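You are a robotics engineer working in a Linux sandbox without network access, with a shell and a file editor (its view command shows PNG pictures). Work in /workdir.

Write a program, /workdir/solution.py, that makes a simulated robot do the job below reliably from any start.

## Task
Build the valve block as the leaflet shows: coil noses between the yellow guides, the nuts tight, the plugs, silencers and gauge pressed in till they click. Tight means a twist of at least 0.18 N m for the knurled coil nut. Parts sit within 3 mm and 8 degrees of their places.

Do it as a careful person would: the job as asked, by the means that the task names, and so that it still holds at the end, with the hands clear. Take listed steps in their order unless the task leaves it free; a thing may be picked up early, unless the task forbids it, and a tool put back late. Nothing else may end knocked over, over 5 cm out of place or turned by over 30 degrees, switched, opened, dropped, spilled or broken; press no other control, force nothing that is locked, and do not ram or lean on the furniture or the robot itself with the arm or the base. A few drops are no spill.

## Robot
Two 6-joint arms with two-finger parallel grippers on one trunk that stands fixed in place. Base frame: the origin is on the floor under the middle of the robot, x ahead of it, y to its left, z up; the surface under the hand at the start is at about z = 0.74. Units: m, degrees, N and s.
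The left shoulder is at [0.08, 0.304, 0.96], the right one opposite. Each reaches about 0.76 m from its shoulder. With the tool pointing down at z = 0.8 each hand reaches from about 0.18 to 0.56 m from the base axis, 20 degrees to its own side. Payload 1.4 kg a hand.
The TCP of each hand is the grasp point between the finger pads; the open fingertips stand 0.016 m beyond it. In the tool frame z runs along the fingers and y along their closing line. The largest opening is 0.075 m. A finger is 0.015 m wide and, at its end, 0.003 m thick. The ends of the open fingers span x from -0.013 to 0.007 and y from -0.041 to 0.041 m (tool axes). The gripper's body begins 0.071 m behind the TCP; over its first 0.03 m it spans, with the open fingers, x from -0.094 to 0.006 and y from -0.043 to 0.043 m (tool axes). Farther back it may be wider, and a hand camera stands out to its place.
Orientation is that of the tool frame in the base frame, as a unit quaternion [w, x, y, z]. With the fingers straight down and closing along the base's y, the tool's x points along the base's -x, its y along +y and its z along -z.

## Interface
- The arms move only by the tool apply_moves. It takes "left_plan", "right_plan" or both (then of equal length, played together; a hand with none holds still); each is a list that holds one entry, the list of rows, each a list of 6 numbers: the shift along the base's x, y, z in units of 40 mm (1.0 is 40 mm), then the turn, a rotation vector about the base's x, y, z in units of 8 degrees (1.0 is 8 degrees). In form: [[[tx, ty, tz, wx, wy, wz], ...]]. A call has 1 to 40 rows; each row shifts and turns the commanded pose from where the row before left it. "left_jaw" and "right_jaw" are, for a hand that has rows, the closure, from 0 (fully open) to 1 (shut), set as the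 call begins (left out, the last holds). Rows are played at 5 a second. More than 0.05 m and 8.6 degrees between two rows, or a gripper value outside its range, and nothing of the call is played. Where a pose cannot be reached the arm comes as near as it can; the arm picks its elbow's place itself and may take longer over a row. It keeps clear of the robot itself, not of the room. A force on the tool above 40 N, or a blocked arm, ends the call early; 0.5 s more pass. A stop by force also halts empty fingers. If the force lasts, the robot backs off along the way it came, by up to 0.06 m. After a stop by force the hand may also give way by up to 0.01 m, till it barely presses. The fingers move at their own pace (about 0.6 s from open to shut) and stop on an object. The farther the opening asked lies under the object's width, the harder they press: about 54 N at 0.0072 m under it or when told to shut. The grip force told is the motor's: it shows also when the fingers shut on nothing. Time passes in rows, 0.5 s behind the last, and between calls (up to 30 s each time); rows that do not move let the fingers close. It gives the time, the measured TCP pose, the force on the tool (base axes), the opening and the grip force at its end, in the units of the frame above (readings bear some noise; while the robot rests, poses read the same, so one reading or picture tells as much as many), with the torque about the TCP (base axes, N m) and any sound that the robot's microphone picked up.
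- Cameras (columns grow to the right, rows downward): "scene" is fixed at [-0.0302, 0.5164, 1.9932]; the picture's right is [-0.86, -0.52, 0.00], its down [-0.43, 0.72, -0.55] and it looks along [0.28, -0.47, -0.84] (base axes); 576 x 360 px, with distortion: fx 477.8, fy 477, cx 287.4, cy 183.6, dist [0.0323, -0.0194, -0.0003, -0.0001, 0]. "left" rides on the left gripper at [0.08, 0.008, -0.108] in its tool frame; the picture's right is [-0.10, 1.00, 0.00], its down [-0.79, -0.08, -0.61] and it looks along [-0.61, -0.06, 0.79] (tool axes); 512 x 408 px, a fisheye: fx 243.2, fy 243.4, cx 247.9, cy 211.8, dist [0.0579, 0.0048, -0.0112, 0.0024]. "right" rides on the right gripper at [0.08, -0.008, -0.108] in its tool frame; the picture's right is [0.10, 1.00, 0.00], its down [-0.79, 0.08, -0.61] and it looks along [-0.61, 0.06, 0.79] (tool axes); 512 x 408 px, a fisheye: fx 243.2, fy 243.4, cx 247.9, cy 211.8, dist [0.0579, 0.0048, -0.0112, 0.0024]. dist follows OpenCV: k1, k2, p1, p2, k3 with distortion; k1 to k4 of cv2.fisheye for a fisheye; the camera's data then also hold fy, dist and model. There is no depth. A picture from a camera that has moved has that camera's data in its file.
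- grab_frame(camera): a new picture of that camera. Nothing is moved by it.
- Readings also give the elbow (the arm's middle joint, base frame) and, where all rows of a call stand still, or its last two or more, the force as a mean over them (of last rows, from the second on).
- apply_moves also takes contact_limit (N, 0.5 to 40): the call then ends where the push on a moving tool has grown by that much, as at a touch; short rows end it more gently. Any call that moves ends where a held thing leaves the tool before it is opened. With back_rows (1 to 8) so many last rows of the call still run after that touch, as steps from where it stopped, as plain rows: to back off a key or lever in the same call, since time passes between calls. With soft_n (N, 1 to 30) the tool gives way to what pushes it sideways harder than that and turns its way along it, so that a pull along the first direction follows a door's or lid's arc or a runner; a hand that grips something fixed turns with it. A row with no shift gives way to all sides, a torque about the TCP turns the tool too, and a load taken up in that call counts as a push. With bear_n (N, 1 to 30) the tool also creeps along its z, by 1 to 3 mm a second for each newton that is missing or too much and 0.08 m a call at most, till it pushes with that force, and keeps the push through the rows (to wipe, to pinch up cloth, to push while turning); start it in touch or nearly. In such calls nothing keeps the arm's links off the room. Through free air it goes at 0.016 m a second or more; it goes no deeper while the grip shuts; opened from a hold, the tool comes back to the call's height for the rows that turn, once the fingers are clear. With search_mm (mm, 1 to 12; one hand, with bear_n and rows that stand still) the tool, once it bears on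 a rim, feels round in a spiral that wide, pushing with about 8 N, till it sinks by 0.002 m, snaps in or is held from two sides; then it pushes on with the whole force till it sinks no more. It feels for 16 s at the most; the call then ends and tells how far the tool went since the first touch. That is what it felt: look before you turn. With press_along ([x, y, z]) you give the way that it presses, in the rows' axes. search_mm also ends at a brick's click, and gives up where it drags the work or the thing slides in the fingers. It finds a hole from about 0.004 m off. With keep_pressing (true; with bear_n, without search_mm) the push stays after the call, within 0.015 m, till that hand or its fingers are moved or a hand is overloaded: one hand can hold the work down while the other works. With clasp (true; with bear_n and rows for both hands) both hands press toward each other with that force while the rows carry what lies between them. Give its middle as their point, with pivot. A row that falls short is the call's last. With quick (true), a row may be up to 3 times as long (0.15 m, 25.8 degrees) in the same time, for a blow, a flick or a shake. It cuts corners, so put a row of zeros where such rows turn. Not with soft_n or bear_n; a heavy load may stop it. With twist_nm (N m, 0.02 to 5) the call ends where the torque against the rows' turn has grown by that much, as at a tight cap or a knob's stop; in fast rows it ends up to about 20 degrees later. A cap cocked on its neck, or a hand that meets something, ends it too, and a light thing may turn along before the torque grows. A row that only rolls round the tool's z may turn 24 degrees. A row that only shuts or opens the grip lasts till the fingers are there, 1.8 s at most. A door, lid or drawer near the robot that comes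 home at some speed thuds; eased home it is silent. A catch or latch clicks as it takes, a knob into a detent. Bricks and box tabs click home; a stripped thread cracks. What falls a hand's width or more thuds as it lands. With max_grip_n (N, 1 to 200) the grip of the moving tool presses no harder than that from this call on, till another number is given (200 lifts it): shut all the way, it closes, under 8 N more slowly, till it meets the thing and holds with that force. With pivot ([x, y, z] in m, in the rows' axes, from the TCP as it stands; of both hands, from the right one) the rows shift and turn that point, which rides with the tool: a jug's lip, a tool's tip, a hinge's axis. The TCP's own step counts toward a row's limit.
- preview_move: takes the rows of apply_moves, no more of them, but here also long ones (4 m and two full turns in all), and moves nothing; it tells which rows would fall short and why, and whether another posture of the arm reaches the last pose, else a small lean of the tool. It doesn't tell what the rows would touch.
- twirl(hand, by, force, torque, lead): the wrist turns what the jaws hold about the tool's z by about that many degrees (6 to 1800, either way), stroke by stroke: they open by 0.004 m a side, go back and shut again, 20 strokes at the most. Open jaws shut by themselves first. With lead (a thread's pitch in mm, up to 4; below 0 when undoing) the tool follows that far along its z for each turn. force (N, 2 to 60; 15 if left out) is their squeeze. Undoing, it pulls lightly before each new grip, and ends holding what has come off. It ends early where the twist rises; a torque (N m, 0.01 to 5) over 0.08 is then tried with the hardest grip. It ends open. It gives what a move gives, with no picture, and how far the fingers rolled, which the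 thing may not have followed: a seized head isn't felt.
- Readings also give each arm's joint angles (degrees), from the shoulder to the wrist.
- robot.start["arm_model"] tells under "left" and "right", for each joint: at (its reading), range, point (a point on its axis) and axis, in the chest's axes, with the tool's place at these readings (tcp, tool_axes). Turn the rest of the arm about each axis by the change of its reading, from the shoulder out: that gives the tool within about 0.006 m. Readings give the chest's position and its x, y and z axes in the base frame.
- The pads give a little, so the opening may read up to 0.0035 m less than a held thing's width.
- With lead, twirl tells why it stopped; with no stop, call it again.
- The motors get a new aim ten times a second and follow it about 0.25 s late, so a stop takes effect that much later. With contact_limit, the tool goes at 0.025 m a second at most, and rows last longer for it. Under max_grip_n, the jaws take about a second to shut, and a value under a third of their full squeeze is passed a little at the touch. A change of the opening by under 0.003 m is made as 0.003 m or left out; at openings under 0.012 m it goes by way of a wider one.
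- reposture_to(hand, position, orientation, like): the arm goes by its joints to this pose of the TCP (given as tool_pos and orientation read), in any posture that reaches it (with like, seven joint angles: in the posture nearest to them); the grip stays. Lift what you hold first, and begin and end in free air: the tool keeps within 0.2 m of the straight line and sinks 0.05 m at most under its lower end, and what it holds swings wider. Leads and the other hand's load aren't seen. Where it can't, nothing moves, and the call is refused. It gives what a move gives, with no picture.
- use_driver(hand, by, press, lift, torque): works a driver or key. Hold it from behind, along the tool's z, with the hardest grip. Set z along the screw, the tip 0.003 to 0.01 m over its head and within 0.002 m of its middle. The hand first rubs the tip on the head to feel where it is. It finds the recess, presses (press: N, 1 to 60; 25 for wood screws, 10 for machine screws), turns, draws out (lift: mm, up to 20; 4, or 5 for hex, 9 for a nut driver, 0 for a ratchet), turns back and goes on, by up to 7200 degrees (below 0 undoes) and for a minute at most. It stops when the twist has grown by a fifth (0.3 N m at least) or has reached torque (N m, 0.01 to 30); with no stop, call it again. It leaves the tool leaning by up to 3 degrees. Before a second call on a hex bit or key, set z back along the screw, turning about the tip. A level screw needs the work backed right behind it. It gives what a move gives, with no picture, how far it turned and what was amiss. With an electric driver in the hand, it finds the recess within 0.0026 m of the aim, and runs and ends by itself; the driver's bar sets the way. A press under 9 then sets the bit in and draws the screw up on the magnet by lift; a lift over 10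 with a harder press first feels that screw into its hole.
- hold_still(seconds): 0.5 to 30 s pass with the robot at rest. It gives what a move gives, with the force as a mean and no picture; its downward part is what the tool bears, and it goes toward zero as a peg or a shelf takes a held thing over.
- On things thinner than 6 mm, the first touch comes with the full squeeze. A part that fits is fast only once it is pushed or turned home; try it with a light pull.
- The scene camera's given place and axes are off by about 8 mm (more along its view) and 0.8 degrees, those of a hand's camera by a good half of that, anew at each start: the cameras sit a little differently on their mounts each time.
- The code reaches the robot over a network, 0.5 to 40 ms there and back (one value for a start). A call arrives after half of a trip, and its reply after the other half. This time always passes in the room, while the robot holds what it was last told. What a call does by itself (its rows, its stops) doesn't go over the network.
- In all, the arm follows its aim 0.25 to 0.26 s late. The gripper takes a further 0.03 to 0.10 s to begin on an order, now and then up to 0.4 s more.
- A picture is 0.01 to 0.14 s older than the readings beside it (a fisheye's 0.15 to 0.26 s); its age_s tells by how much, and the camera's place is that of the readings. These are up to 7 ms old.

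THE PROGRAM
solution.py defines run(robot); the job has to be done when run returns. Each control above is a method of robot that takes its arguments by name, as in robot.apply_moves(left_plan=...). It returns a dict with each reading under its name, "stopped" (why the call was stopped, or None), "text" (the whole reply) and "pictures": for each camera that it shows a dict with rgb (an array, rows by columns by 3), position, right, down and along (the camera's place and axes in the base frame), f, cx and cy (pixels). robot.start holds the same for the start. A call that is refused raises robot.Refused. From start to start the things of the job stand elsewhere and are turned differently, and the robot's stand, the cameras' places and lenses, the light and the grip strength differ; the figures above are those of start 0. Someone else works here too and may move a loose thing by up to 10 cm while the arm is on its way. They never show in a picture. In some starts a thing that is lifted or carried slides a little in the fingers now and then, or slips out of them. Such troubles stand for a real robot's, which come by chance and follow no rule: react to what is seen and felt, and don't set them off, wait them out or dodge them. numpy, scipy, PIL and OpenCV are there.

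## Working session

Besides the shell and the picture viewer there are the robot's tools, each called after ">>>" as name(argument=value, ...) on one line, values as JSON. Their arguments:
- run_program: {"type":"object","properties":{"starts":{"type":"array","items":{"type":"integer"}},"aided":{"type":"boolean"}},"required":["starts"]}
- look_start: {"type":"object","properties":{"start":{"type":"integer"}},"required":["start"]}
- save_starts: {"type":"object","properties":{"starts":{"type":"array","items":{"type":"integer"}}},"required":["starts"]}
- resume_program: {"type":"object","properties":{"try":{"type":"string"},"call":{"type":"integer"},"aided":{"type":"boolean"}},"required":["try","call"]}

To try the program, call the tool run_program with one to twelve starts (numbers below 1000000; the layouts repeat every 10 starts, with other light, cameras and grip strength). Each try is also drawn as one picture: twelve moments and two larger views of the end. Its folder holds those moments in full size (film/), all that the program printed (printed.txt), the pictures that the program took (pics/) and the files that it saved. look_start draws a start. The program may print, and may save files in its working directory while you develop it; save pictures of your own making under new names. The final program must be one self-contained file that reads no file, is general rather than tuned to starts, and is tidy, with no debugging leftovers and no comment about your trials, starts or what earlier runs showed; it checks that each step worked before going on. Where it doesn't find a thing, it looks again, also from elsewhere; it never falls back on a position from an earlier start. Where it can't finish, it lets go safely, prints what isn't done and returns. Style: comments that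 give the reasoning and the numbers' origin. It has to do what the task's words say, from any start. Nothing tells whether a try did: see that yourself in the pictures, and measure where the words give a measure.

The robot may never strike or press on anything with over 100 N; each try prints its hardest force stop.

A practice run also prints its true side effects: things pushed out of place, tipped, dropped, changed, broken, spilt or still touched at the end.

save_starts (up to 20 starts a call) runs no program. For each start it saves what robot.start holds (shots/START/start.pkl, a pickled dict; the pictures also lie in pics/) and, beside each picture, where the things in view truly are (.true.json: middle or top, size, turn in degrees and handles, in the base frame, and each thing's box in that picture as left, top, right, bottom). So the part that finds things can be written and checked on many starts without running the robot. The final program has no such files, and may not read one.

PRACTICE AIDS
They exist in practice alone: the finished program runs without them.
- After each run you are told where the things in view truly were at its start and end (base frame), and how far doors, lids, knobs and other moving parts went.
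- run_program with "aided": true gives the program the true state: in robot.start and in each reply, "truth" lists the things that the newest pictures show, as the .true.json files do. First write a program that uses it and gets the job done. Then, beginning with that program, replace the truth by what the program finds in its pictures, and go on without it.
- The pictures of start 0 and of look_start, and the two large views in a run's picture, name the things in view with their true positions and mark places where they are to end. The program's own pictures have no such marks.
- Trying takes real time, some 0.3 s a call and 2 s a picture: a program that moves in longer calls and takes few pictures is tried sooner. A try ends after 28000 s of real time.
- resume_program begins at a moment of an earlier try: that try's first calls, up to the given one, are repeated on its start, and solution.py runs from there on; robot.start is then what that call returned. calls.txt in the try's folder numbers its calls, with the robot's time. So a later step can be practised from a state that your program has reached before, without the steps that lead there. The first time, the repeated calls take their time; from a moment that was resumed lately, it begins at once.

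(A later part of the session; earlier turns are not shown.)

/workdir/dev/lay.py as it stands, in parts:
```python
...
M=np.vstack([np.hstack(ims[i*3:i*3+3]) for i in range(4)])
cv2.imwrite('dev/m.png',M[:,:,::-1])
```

View /workdir/dev/z.png

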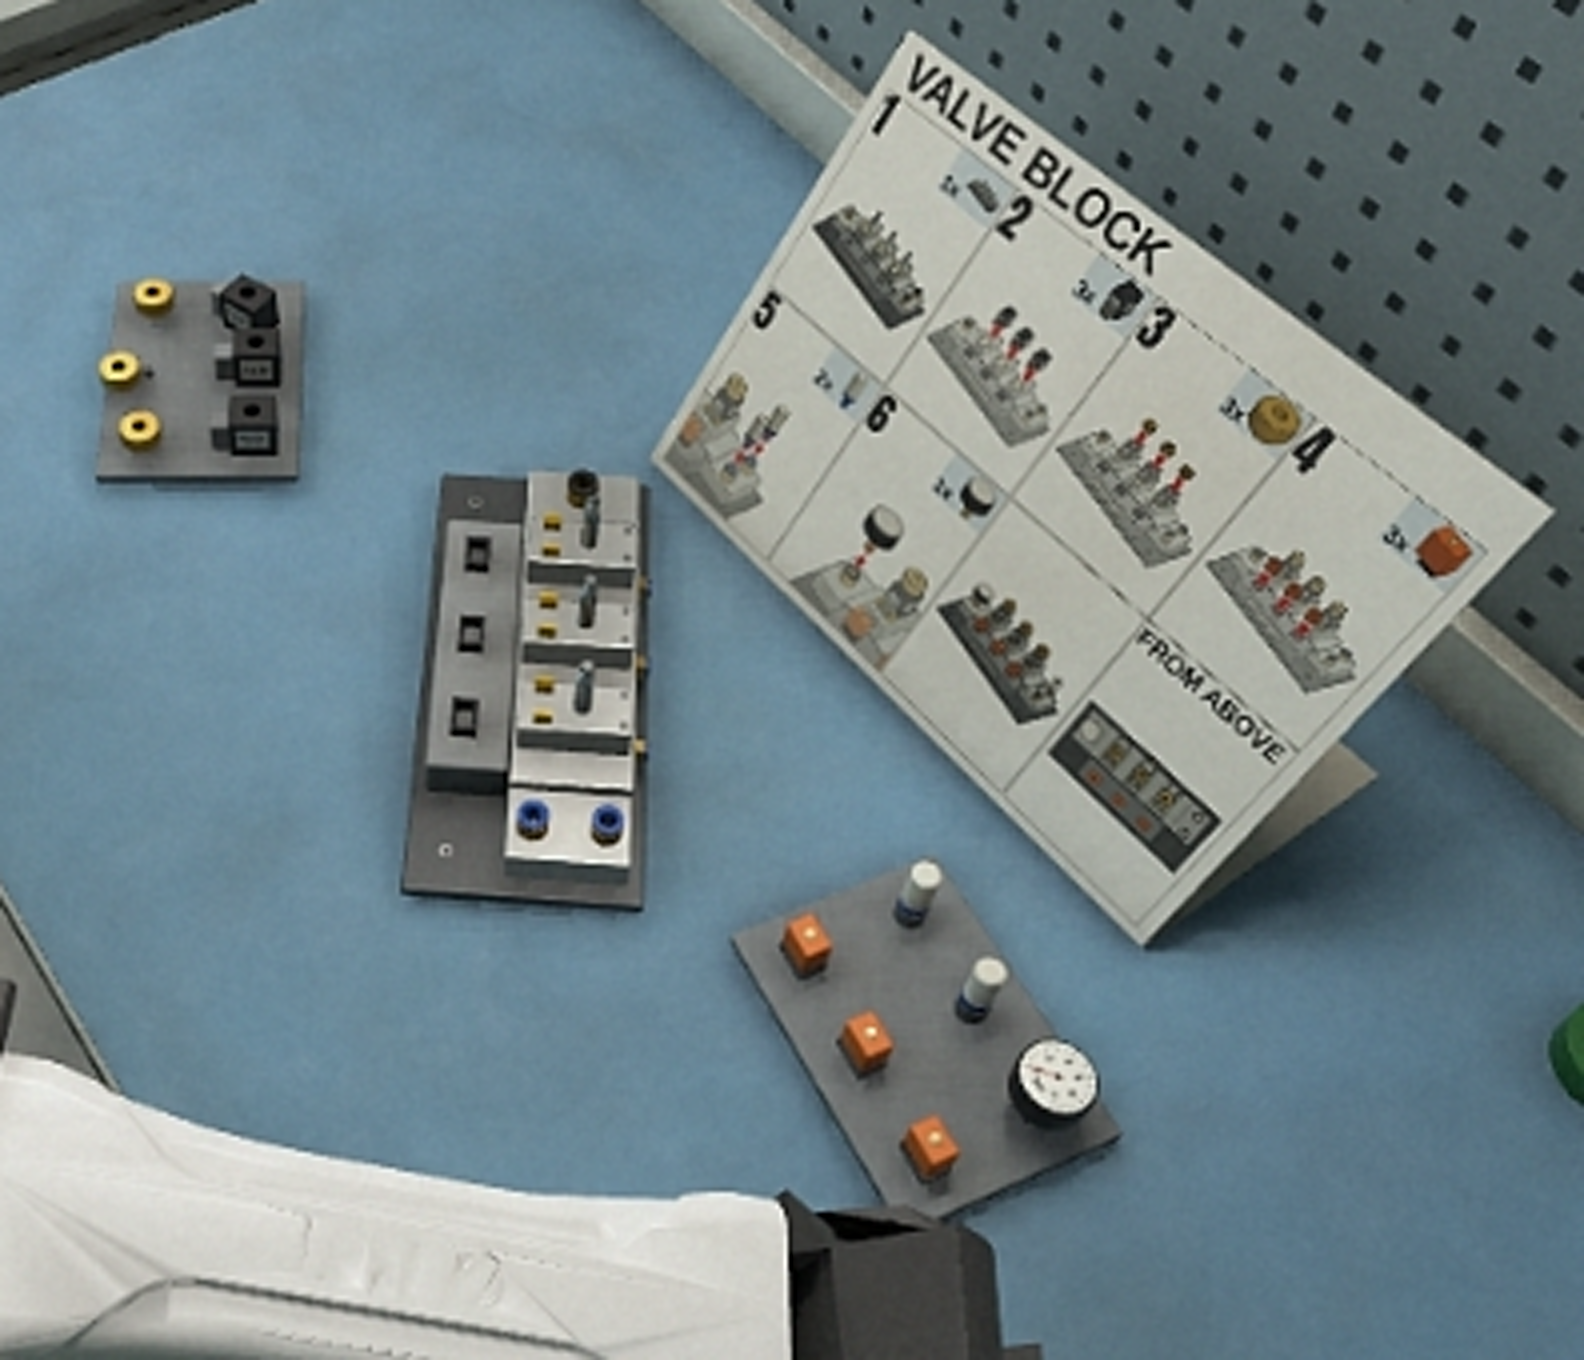

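```bash
cd /workdir; cat > dev/base0.py <<'E'
import numpy as np, pickle, time, cv2
from scipy.spatial.transform import Rotation as Rot
def rv(v): return Rot.from_rotvec(v).as_matrix()
def lg(R): return Rot.from_matrix(R).as_rotvec()
def q2R(q): return Rot.from_quat([q[1],q[2],q[3],q[0]]).as_matrix()
def R2q(R):
    x,y,z,w=Rot.from_matrix(R).as_quat(); return [float(w),float(x),float(y),float(z)]
DOWN=np.diag([-1.,1,-1])
def ori(yaw,tilt=0,roll=0):
    return rv([0,0,np.radians(yaw)])@rv([0,-np.radians(tilt),0])@rv([np.radians(roll),0,0])@DOWN
class Arm:
    def __init__(s,robot,side):
        s.robot=robot; s.side=side; s.take(robot.start); s.cp,s.cR=s.p.copy(),s.R.copy()
    def take(s,r):
        s.r=r; s.p=np.array(r[s.side+'_tool_pos']); s.R=q2R(r[s.side+'_orientation']); s.F=np.array(r[s.side+'_wrist_force'])
    def go(s,p,R=None,step=0.03,n=None,tail=0,**kw):
        R=s.cR if R is None else R
        d=np.array(p)-s.cp; w=lg(R@s.cR.T)
        n=n or int(max(1,np.ceil(np.linalg.norm(d)/step),np.ceil(np.degrees(np.linalg.norm(w))/7)))
        rows=[[*map(float,d/n/0.04),*map(float,np.degrees(w)/n/8)]]*n+[[0.]*6]*tail
        if 'jaw' in kw: kw[s.side+'_jaw']=kw.pop('jaw')
        t=time.time()
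        r=s.robot.apply_moves(**{s.side+'_plan':[rows]},**kw)
        s.cp,s.cR=np.array(p,float),R; s.take(r)
        print(f"{s.side} t={r['t']} cmd={np.round(s.cp,4)} err={np.round((s.p-s.cp)*1e3,1)} rot={np.round(np.degrees(lg(s.R@s.cR.T)),1)} F={s.F} w={r[s.side+'_width']} q={r[s.side+'_joint angles']} stop={r['stopped']} pics={list(r.get('pictures',{}))} real={time.time()-t:.2f}")
        return r
E
cat dev/base0.py > solution.py; cat >> solution.py <<'E'
def run(robot):
    A=Arm(robot,'right'); L=Arm(robot,'left')
    print([x for x in dir(robot) if not x.startswith('_')])
    out=[]
    def snap(a):
        robot.hold_still(seconds=0.5)
        t=time.time()
        r=robot.grab_frame(camera=a.side); out.append(r); print('grab',time.time()-t)
    r=A.go([0.35,-0.25,0.95],ori(0,0)); print(r['text']); print(r.keys())
    snap(A); print(out[-1]['text']); print(out[-1].keys())
    for p,y,t in [([0.45,-0.21,0.92],0,0),([0.45,-0.21,0.87],0,0),([0.5,-0.21,0.87],0,20),([0.40,-0.21,0.87],0,0),([0.45,-0.17,0.87],70,0),([0.52,-0.17,0.87],70,0),([0.38,-0.17,0.87],70,0),([0.45,-0.21,0.88],-70,0),([0.45,-0.25,0.87],-70,0),([0.48,-0.43,0.87],0,0),([0.48,-0.43,0.82],0,10),([0.48,-0.43,0.82],-80,0)]:
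        A.go(p,ori(y,t)); snap(A)
    A.go([0.3,-0.45,0.97],ori(0,0))
    for p,y,t in [([0.50,0.08,0.92],-20,10),([0.53,0.08,0.83],-20,30),([0.53,0.08,0.81],17,30),([0.53,0.08,0.82],-80,10),([0.45,-0.15,0.90],-50,40),([0.45,-0.18,0.87],-50,60),([0.65,0.1,0.95],-10,70)]:
        L.go(p,ori(y,t)); snap(L)
    pickle.dump(out,open('out.pkl','wb'))
E
```

```text
(no output)
```

>>> run_program(starts=[0], aided=true)

```text
start 0: the program ran to its end; ended at 64 s after 61 calls; force stops 0; side effects: none; picture: runs/003_start0/film.png
truly, at the start (base frame, m): valve manifold middle [0.448, -0.192, 0.791], turned 7.0 degrees; solenoid coil middle [0.538, 0.142, 0.765], turned -73.0 degrees; solenoid coil middle [0.555, 0.085, 0.765], turned -73.0 degrees; solenoid coil middle [0.572, 0.027, 0.765], turned -73.0 degrees; knurled coil nut middle [0.474, 0.123, 0.758], turned -73.0 degrees; knurled coil nut middle [0.492, 0.066, 0.758], turned -73.0 degrees; knurled coil nut middle [0.509, 0.023, 0.759], turned 107.0 degrees; indicator plug middle [0.455, -0.372, 0.764], turned -90.0 degrees; indicator plug middle [0.445, -0.417, 0.764], turned -118.0 degrees; indicator plug middle [0.443, -0.496, 0.764], turned 96.0 degrees; silencer middle [0.521, -0.372, 0.773], turned -90.0 degrees; silencer middle [0.522, -0.432, 0.773], turned -90.0 degrees; pressure gauge middle [0.522, -0.492, 0.771], turned -90.0 degrees; fittings holder middle [0.492, -0.432, 0.752], turned -90.0 degrees; solenoid holder middle [0.526, 0.076, 0.749], turned -73.0 degrees
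truly, at the end (base frame, m): valve manifold middle [0.448, -0.192, 0.791], turned 7.0 degrees; solenoid coil middle [0.538, 0.142, 0.765], turned -73.0 degrees; solenoid coil middle [0.555, 0.085, 0.765], turned -73.0 degrees; solenoid coil middle [0.572, 0.027, 0.765], turned -73.0 degrees; knurled coil nut middle [0.474, 0.123, 0.758], turned -73.0 degrees; knurled coil nut middle [0.492, 0.066, 0.758], turned -73.0 degrees; knurled coil nut middle [0.509, 0.023, 0.759], turned 107.0 degrees; indicator plug middle [0.455, -0.372, 0.764], turned -90.0 degrees; indicator plug middle [0.445, -0.417, 0.764], turned -118.0 degrees; indicator plug middle [0.443, -0.496, 0.764], turned 96.0 degrees; silencer middle [0.521, -0.372, 0.773], turned -90.0 degrees; silencer middle [0.522, -0.432, 0.773], turned -90.0 degrees; pressure gauge middle [0.522, -0.492, 0.771], turned -90.0 degrees; solenoid holder middle [0.526, 0.076, 0.749], turned -73.0 degrees; fittings holder middle [0.492, -0.432, 0.752], turned -90.0 degrees; leaflet middle [0.744, -0.196, 0.873], turned -93.0 degrees
3.9  0.   0.1] w=0.075 q=[6.9, 32.9, 0.0, 85.4, 62.0, 90.0, 76.8] stop=None pics=[] real=3.46
grab 1.5574676990509033
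right t=27.7 cmd=[ 0.45 -0.25  0.87] err=[-1.8 -0.3 -0.7] rot=[-0.1  0.3 -0.3] F=[ 3.3 -0.3  0. ] w=0.075 q=[1.2, 32.7, 0.0, 87.8, 59.8, 90.0, 71.5] stop=None pics=[] real=0.82
grab 1.2449381351470947
right t=31.4 cmd=[ 0.48 -0.43  0.87] err=[1.3 1.1 2. ] rot=[-0.1 -0.2 -0.1] F=[-10.7   3.3  -1.7] w=0.075 q=[-15.5, 52.6, 0.0, 52.9, 74.3, 90.0, -15.4] stop=None pics=[] real=2.12
grab 2.2826623916625977
right t=33.4 cmd=[ 0.48 -0.43  0.82] err=[-1.   0.7 -3.1] rot=[ 0.2  0.6 -0.2] F=[ 5.7 -2.   0. ] w=0.075 q=[-16.6, 44.7, 0.0, 79.0, 47.3, 87.2, -16.2] stop=None pics=[] real=0.66
grab 1.2559101581573486
right t=37.4 cmd=[ 0.48 -0.43  0.82] err=[-1.  -0.8  0.3] rot=[-0.1 -0.3  0.1] F=[ 5.1 -1.6 -0.1] w=0.075 q=[-22.2, 48.6, 0.0, 72.1, 58.9, 90.1, 57.7] stop=None pics=[] real=2.09
grab 1.750553846359253
right t=41.3 cmd=[ 0.3  -0.45  0.97] err=[ 1.5 -2.2  0. ] rot=[ 0.  -0.2 -0.3] F=[ 2.7 -1.2 -0.2] w=0.075 q=[-28.2, 11.1, 0.0, 94.6, 74.2, 89.9, -27.9] stop=None pics=[] real=2.61
left t=44.3 cmd=[0.5  0.08 0.92] err=[-0.2 -1.2  1.3] rot=[-0.3 -0.4  0.1] F=[-7.2  4.1 -1.1] w=0.075 q=[26.5, 61.5, 0.0, 23.9, 84.1, 91.0, 6.4] stop=None pics=[] real=2.02
grab 1.2042529582977295
left t=46.6 cmd=[0.53 0.08 0.83] err=[-2.5 -2.6  0. ] rot=[-0.3  0.3 -0.2] F=[ 6.8 -4.5 -1.2] w=0.075 q=[25.8, 43.5, 0.0, 81.5, 25.4, 92.4, 5.0] stop=None pics=[] real=0.97
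grab 1.363985538482666
left t=49.4 cmd=[0.53 0.08 0.81] err=[ 0.  -0.2  2.4] rot=[-0.2 -0.1 -0.4] F=[-5.4  3.1  0. ] w=0.075 q=[28.6, 49.4, 0.0, 74.0, 34.4, 110.8, 41.2] stop=None pics=[] real=1.14
grab 1.530867338180542
left t=53.9 cmd=[0.53 0.08 0.82] err=[ 1.4 -1.1  3.7] rot=[-0.3 -0.7  0.1] F=[ 6.1 -3.   0. ] w=0.075 q=[26.4, 68.8, 0.0, 32.0, 72.4, 82.1, -53.1] stop=None pics=[] real=2.78
grab 1.6218209266662598
left t=57.3 cmd=[ 0.45 -0.15  0.9 ] err=[-3.1 -0.3 -3.7] rot=[ 0.5  0.6 -0.5] F=[-7.2  8.8 -2.3] w=0.075 q=[49.2, 50.6, 0.0, 57.0, 33.1, 89.1, -0.9] stop=None pics=[] real=1.93
grab 1.3480041027069092
left t=59.5 cmd=[ 0.45 -0.18  0.87] err=[ 1.2 -1.4  1.1] rot=[-0.1 -0.1  0.1] F=[ 6.3 -6.3 -1. ] w=0.075 q=[51.2, 45.9, 0.0, 84.9, -10.9, 91.1, 0.6] stop=None pics=[] real=0.75
grab 1.6540465354919434
left t=63.4 cmd=[0.65 0.1  0.95] err=[ 1.8 -2.5  1.8] rot=[ 0.1 -0.3 -0.6] F=[-4.2  1.4 -0.7] w=0.075 q=[21.3, 37.9, 0.0, 87.7, -15.5, 100.1, 3.6] stop=None pics=[] real=2.23
grab 1.4083378314971924
```

```bash
cd /workdir; ls runs/003_start0 runs/003_start0/pics | head -70; head -c 5000 runs/003_start0/printed.txt; head -5 runs/003_start0/calls.txt
cat > dev/mont.py <<'E'
import sys,cv2,numpy as np
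def mont(ims,cols,out,k=1):
    h=max(i.shape[0] for i in ims); w=max(i.shape[1] for i in ims)
    rows=(len(ims)+cols-1)//cols
    M=np.zeros((rows*h,cols*w,3),np.uint8)
    for n,i in enumerate(ims): M[n//cols*h:n//cols*h+i.shape[0],n%cols*w:n%cols*w+i.shape[1]]=i
    if k!=1: M=cv2.resize(M,None,fx=k,fy=k,interpolation=cv2.INTER_CUBIC if k>1 else cv2.INTER_AREA)
    cv2.imwrite(out,M)
if __name__=='__main__':
    ims=[]
    for f in sys.argv[3:]:
        i=cv2.imread(f); cv2.putText(i,f.split('/')[-1][:-4],(4,14),0,0.5,(0,255,255),1); ims.append(i)
    mont(ims,int(sys.argv[1]),'dev/m.png',float(sys.argv[2]))
E
python3 dev/mont.py 3 1 $(ls runs/003_start0/pics/*_right.png | tail -12)
```

```text
runs/003_start0:
calls.txt
film
film.png
out.pkl
pics
printed.txt
solution.py

runs/003_start0/pics:
000_left.json
000_left.png
000_right.json
000_right.png
000_scene.json
000_scene.png
003_right.json
003_right.png
007_right.json
007_right.png
010_right.json
010_right.png
014_right.json
014_right.png
017_right.json
017_right.png
021_right.json
021_right.png
024_right.json
024_right.png
028_right.json
028_right.png
032_right.json
032_right.png
035_right.json
035_right.png
039_right.json
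039_right.png
042_right.json
042_right.png
046_right.json
046_right.png
051_left.json
051_left.png
054_left.json
054_left.png
058_left.json
058_left.png
062_left.json
062_left.png
065_left.json
065_left.png
069_left.json
069_left.png
072_left.json
072_left.png
['Refused', 'start']
right t=3.0 cmd=[ 0.35 -0.25  0.95] err=[ 1.1 -1.6  0.1] rot=[ 0.6 -0.2  0. ] F=[-7.1 -0.4 -2.9] w=0.075 q=[8.0, 14.5, 0.0, 95.0, 70.2, 89.5, 8.0] stop=None pics=[] real=2.13
t: 3.0
left_tool_pos: [0.3102, 0.3691, 0.9728]
left_orientation: [-0.004, -0.001, 1.0, 0.008]
left_wrist_force: [0.2, -0.2, 0.6]
left_moment: [-0.01, -0.02, 0.01]
left_width: 0.075
left_grasp_force: 0.0
left_joint angles: [-12.7, 6.8, 0.0, 99.1, 74.3, 91.0, -12.5]
left_elbow: [0.11, 0.3109, 1.2218]
right_tool_pos: [0.3511, -0.2516, 0.9501]
right_orientation: [0.002, 0.0, 1.0, 0.005]
right_wrist_force: [-7.1, -0.4, -2.9]
right_moment: [-0.02, -0.11, -0.02]
right_width: 0.075
right_grasp_force: 0.0
right_joint angles: [8.0, 14.5, 0.0, 95.0, 70.2, 89.5, 8.0]
right_elbow: [0.1449, -0.288, 1.216]
right joints allow a turn about the tool's z of: [110.0, -130.0]
chest position: [0.0, 0.0002, 0.9601]
chest axes: [[1.0, 0.0, 0.0], [0.0, 1.0, 0.0], [0.0, 0.0, 1.0]]
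dict_keys(['stopped', 'text', 't', 'left_tool_pos', 'left_orientation', 'left_wrist_force', 'left_moment', 'left_width', 'left_grasp_force', 'left_joint angles', 'left_elbow', 'right_tool_pos', 'right_orientation', 'right_wrist_force', 'right_moment', 'right_width', 'right_grasp_force', 'right_joint angles', 'right_elbow', "right joints allow a turn about the tool's z of", 'chest position', 'chest axes', 'truth', 'pictures'])
grab 1.333164930343628
taken
dict_keys(['stopped', 'text', 'taken', 'truth', 'pictures'])
right t=5.3 cmd=[ 0.45 -0.21  0.92] err=[0.1 0.1 2. ] rot=[ 0.6 -0.5  0.1] F=[-7.  -1.5 -2.4] w=0.075 q=[11.5, 39.8, 0.0, 64.1, 75.6, 89.5, 11.4] stop=None pics=[] real=1.07
grab 1.1726727485656738
right t=7.2 cmd=[ 0.45 -0.21  0.87] err=[-0.2  0.5  1.7] rot=[ 0.6 -0.2  0.2] F=[6.6 1.5 0.8] w=0.075 q=[11.6, 41.2, 0.0, 73.2, 65.3, 89.5, 11.4] stop=None pics=[] real=0.68
grab 1.28375244140625
right t=9.3 cmd=[ 0.5  -0.21  0.87] err=[-1.1 -1.1 -3. ] rot=[ 0.3  0.9 -0.3] F=[-4.5 -1.1  0.1] w=0.075 q=[11.7, 34.3, 0.0, 85.5, 41.5, 93.6, 11.4] stop=None pics=[] real=1.18
grab 1.6382529735565186
right t=11.7 cmd=[ 0.4  -0.21  0.87] err=[ 1.4 -0.4 -2.2] rot=[-0.1 -0.3  0.1] F=[ 5.4  0.4 -1.3] w=0.075 q=[13.2, 30.7, 0.0, 91.2, 57.8, 90.2, 13.1] stop=None pics=[] real=1.06
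grab 1.2501490116119385
right t=15.4 cmd=[ 0.45 -0.17  0.87] err=[-0.2 -0.1 -0.6] rot=[ 0.3 -0.2 -0.4] F=[-2.3 -1.2  0.1] w=0.075 q=[22.8, 40.5, 0.0, 74.9, 64.3, 89.8, -46.9] stop=None pics=[] real=1.87
grab 1.8933637142181396
right t=17.5 cmd=[ 0.52 -0.17  0.87] err=[3.3 0.3 1.2] rot=[ 0.4 -1.1 -0.1] F=[-10.5  -3.6  -1.9] w=0.075 q=[19.7, 61.6, 0.0, 36.2, 81.0, 89.9, -50.2] stop=None pics=[] real=0.96
grab 1.440857172012329
right t=20.1 cmd=[ 0.38 -0.17  0.87] err=[ 2.4  0.5 -0.2] rot=[0.1 0.1 0. ] F=[ 4.4  1.4 -0.5] w=0.075 q=[26.9, 27.3, 0.0, 96.0, 56.7, 89.9, -43.2] stop=None pics=[] real=1.20
grab 1.8540387153625488
right t=25.8 cmd=[ 0.45 -0.21  0.88] err=[-1.8  0.2 -2. ] rot=[-0.1  0.3  0.1] F=[-3.9  0.   0.1] w=0.075 q=[6.9, 32.9, 0.0, 85.4, 62.0, 90.0, 76.8] stop=None pics=[] real=3.46
grab 1.5574676990509033
right t=27.7 cmd=[ 0.45 -0.25  0.87] err=[-1.8 -0.3 -0.7] rot=[-0.1  0.3 -0.3] F=[ 3.3 -0.3  0. ] w=0.075 q=[1.2, 32.7, 0.0, 87.8, 59.8, 90.0, 71.5] stop=None pics=[] real=0.82
grab 1.2449381351470947
right t=31.4 cmd=[ 0.48 -0.43  0.87] err=[1.3 1.1 2. ] rot=[-0.1 -0.2 -0.1] F=[-10.7   3.3  -1.7] w=0.075 q=[-15.5, 52.6, 0.0, 52.9, 74.3, 90.0, -15.4] stop=None pics=[] real=2.12
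grab 2.2826623916625977
right t=33.4 cmd=[ 0.48 -0.43  0.82] err=[-1.   0.7 -3.1] rot=[ 0.2  0.6 -0.2] F=[ 5.7 -2.   0. ] w=0.075 q=[-16.6, 44.7, 0.0, 79.0, 47.3, 87.2, -16.2] stop=None pics=[] real=0.66
grab 1.2559101581573486
right t=37.4 cmd=[ 0.48 -0.43  0.82] err=[-1.  -0.8  0.3] rot=[-0.1 -0.3  0.1] F=[ 5.1 -1.6 -0.1] w=0.075 q=[-22.2, 48.6, 0.0, 72.1, 58.9, 90.1, 57.7] stop=None pics=[] real=2.09
grab 1.750553846359253
right t=41.3 cmd=[ 0.3  -0.45  0.97] err=[ 1.5 -2.2  0. ] rot=[ 0.  -0.2 -0.3] F=[ 2.7 -1.2 -0.2] w=0.075 q=[-28.2, 11.1, 0.0, 94.6, 74.2, 89.9, -27.9] stop=None pics=[] real=2.61
left t=44.3 cmd=[0.5  0.08 0.92] err=[-0.2 -1.2  1.3] rot=[-0.3 -0.4  0.1] F=[-7.2  4.1 -1.1] w=0.075 q=[26.5, 61.5, 0.0, 23.9, 84.1, 91.0, 6.4] stop=None pics=[] real=2.02
grab 1.2042529582977295
left t=46.6 cmd=[0.53 0.08 0.83] err=[-2.5 -2.6  0. ] rot=[-0.3  0.3 -0.2] F=[ 6.8 -4.5 -1.2] w=0.075 q=[25.8, 43.5, 0.0, 81.5, 25.4, 92.4, 5.0] stop=None pics=[] real=0.97
grab 1.363985538482666
left t=49.4 cmd=[0.53 0.08 0.81] err=[ 0.  -0.2  2.4] rot=[-0.2 -0.1 -0.4] F=[-5.4  3.1  0. ] w=0.075 q=[28.6, 49.4, 0.0, 74.0, 34.4, 110.8, 41.2] stop=None pics=[] real=1.14
grab 1.530867338180542
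left t=53.9 cmd=[0.53 0.08 0.82] err=[ 1.4 -1.1  3.7] rot=[-0.3 -0.7  0.1] F=[ 6.1 -3.   0. ] w=0.075 q=[26.4, 68.8, 0.0, 32.0, 72.4, 82.1, -53.1] stop=None pics=[] real=2.78
grab 1.6218209266662598
left t=57.3 cmd=[ 0.45 -0.15  0.9 ] err=[-3.1 -0.3 -3.7] rot=[ 0.5  0.6 -0.5] F=[-7.2  8.8 -2.3] w=0.075 q=[49.2, 50.6, 0.0, 57.0, 33.1 3.0 s apply_moves
2 4.0 s hold_still
3 4.0 s grab_frame
4 5.3 s apply_moves
5 6.3 s hold_still
```

View /workdir/dev/m.png

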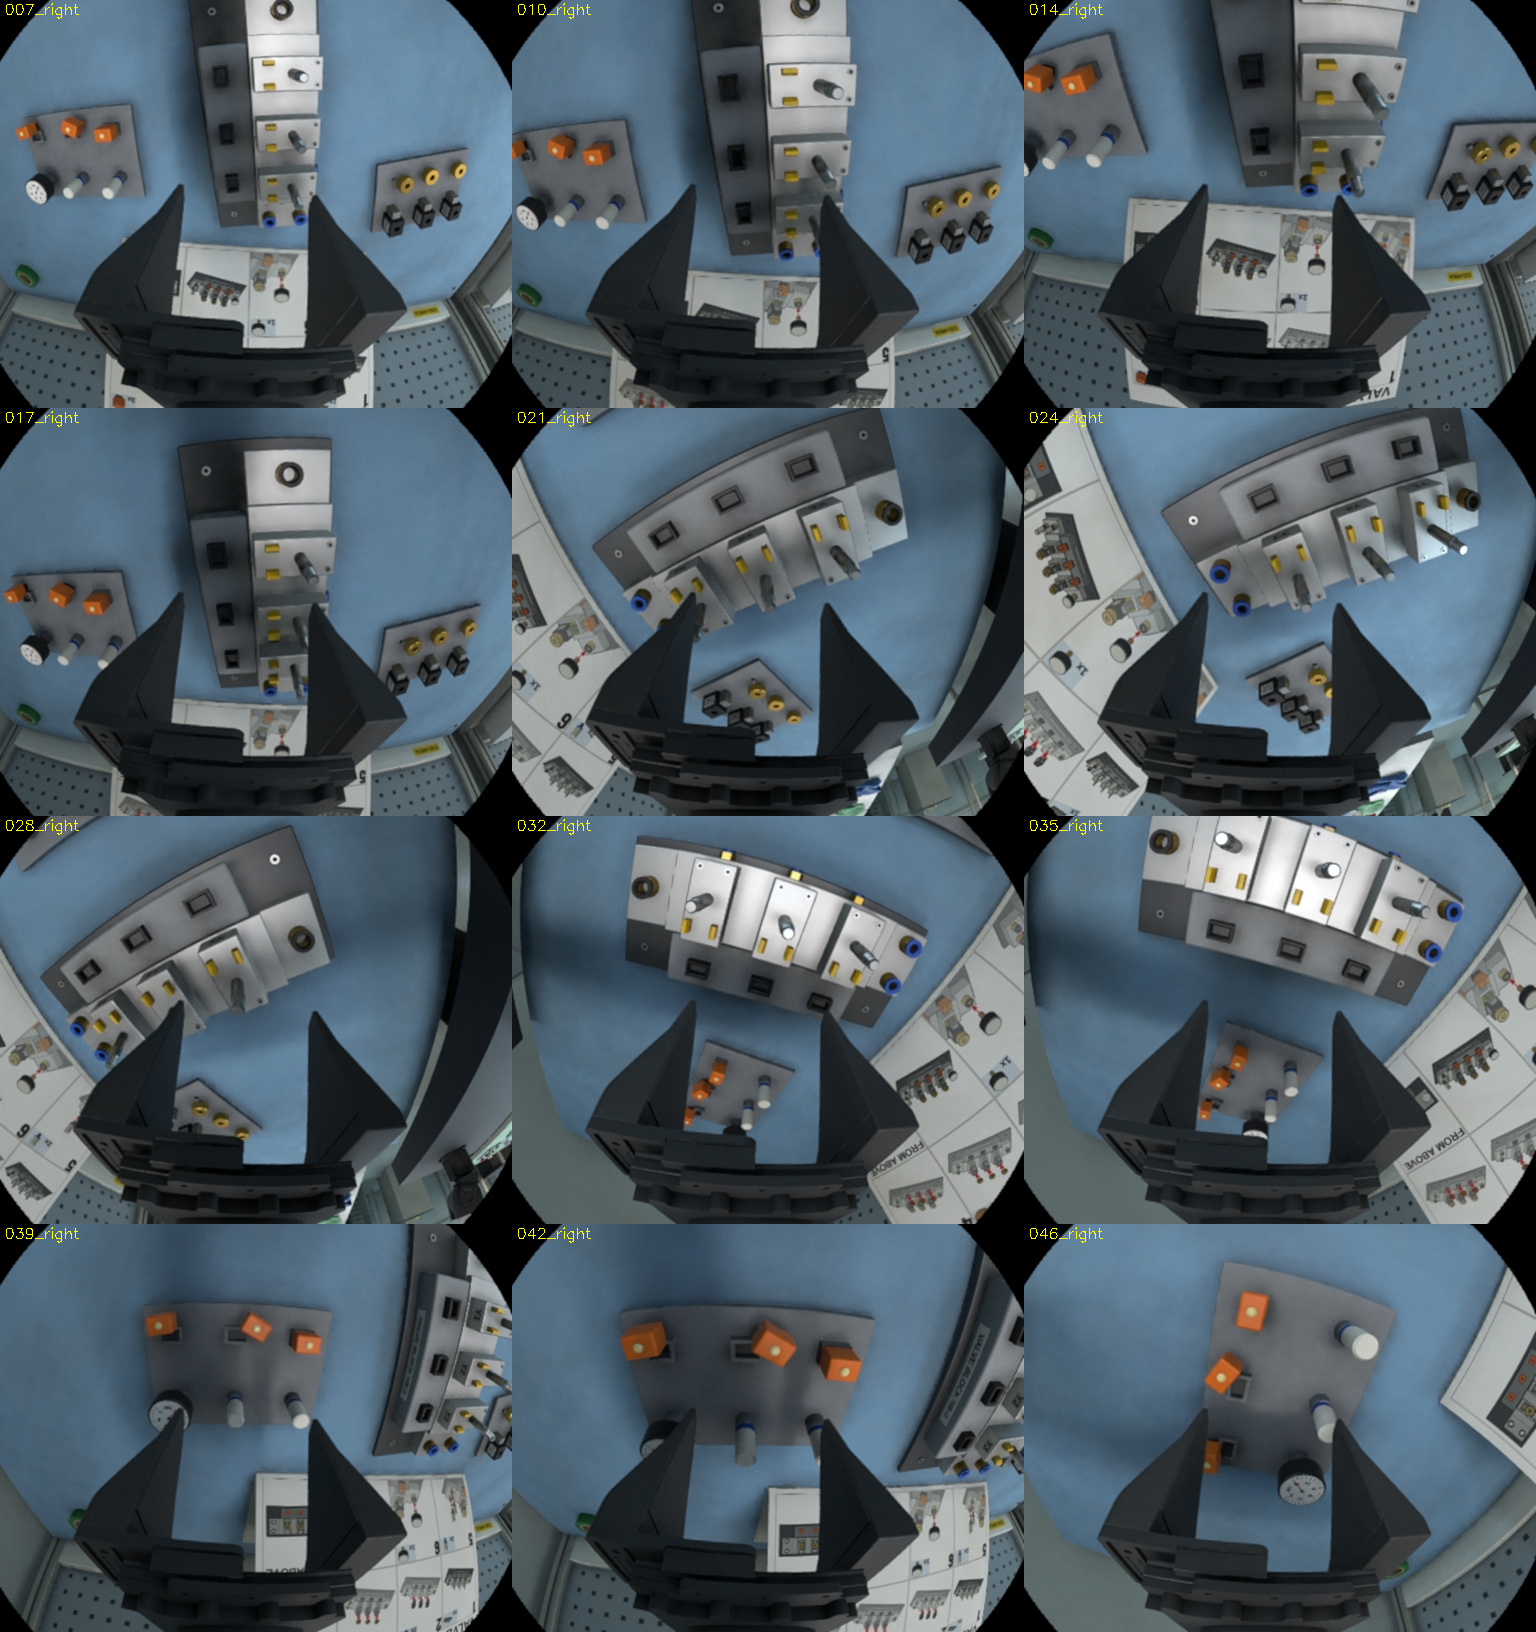

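```bash
cd /workdir; python3 dev/mont.py 3 1.2 $(ls runs/003_start0/pics/*_left.png | tail -6)
```

```text
(no output)
```

View /workdir/dev/m.png

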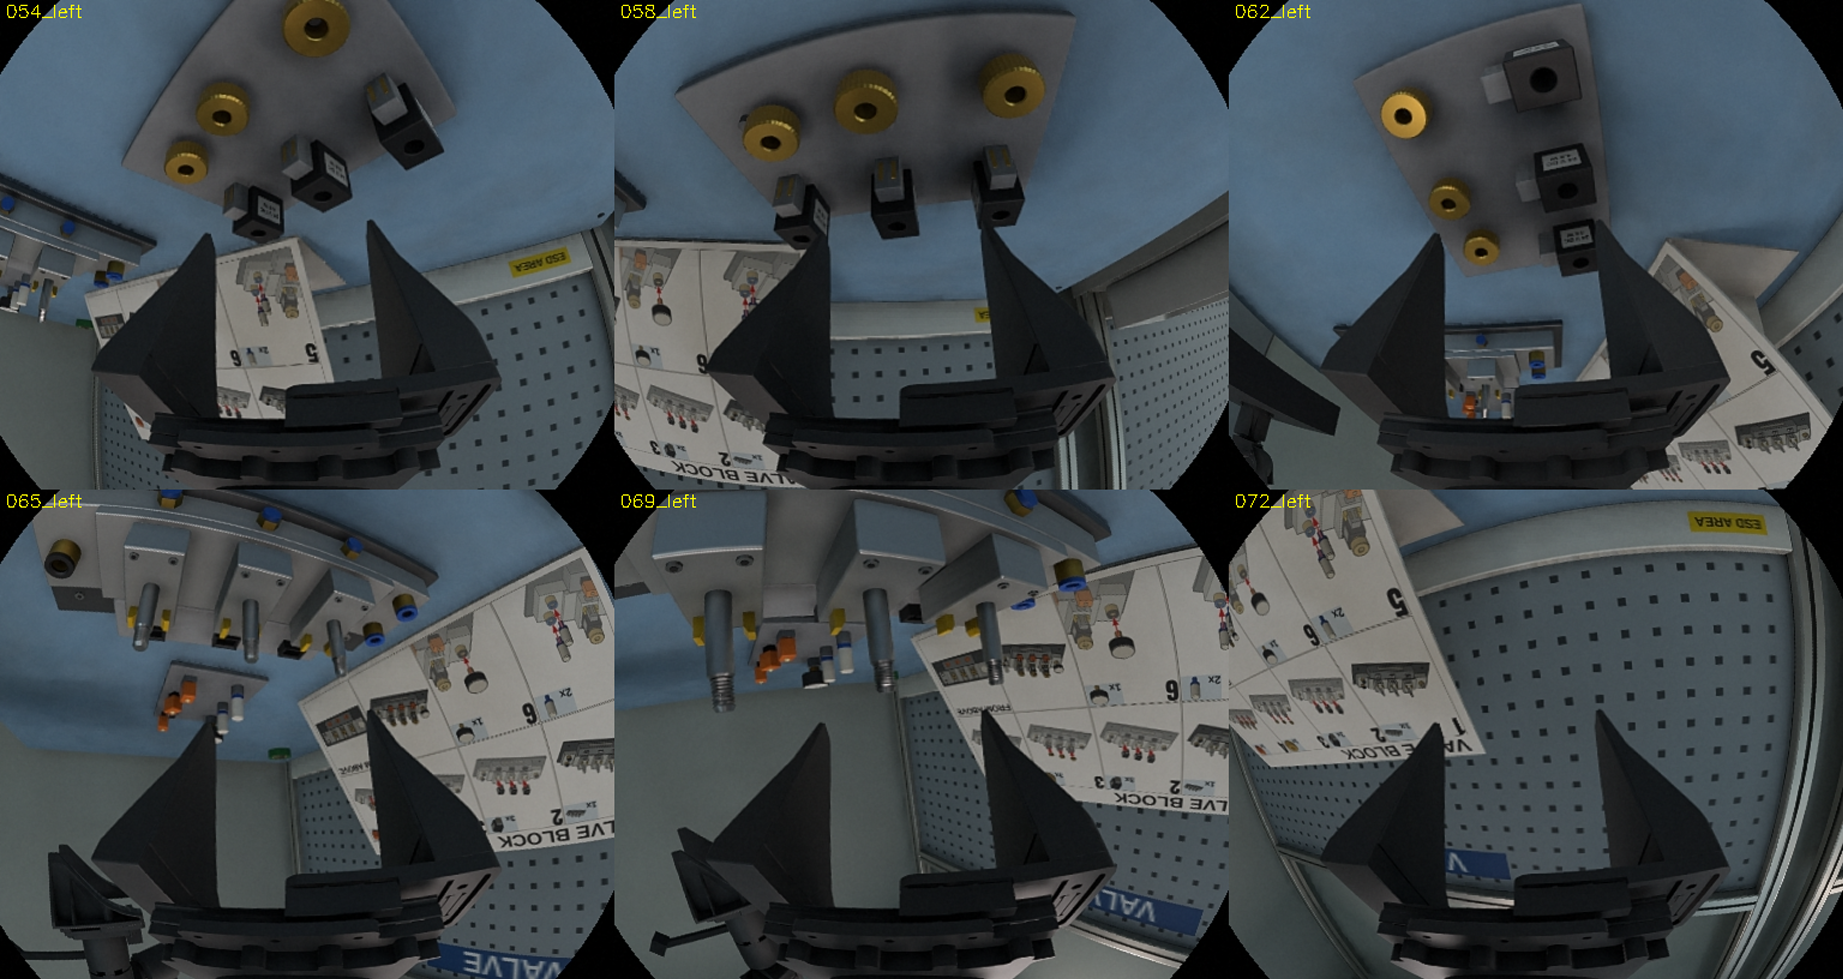

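```bash
cd /workdir; cat dev/base0.py > solution.py; cat >> solution.py <<'E'
def run(robot):
    A=Arm(robot,'right'); L=Arm(robot,'left')
    out=[]
    def snap(a):
        r=robot.grab_frame(camera=a.side); r['read']=a.r; out.append(r)
    A.go([0.45,-0.25,0.97],ori(0,30))
    for p,y,t in [([0.66,-0.27,0.86],0,35),([0.66,-0.13,0.86],0,40),([0.69,-0.27,0.93],0,50),([0.69,-0.15,0.93],0,50)]:
        A.go(p,ori(y,t),tail=2); snap(A)
    A.go([0.55,-0.25,0.95],ori(0,30))
    A.go([0.3,-0.55,0.85],ori(0,0))
    for j in [0,0.25,0.5,0.7,0.85,1]:
        A.go(A.cp,jaw=j,tail=5); snap(A)
    A.go([0.42,-0.31,0.87],ori(0,0))
    A.go([0.42,-0.31,0.775],ori(0,0),tail=2); snap(A)
    r=A.go([0.42,-0.22,0.775],step=0.005,contact_limit=25); print(r['text']); snap(A)
    A.cp=A.p.copy()
    A.go([0.42,-0.31,0.775]); A.go([0.42,-0.31,0.9])
    pickle.dump(out,open('out.pkl','wb'))
E
```

```text
(no output)
```

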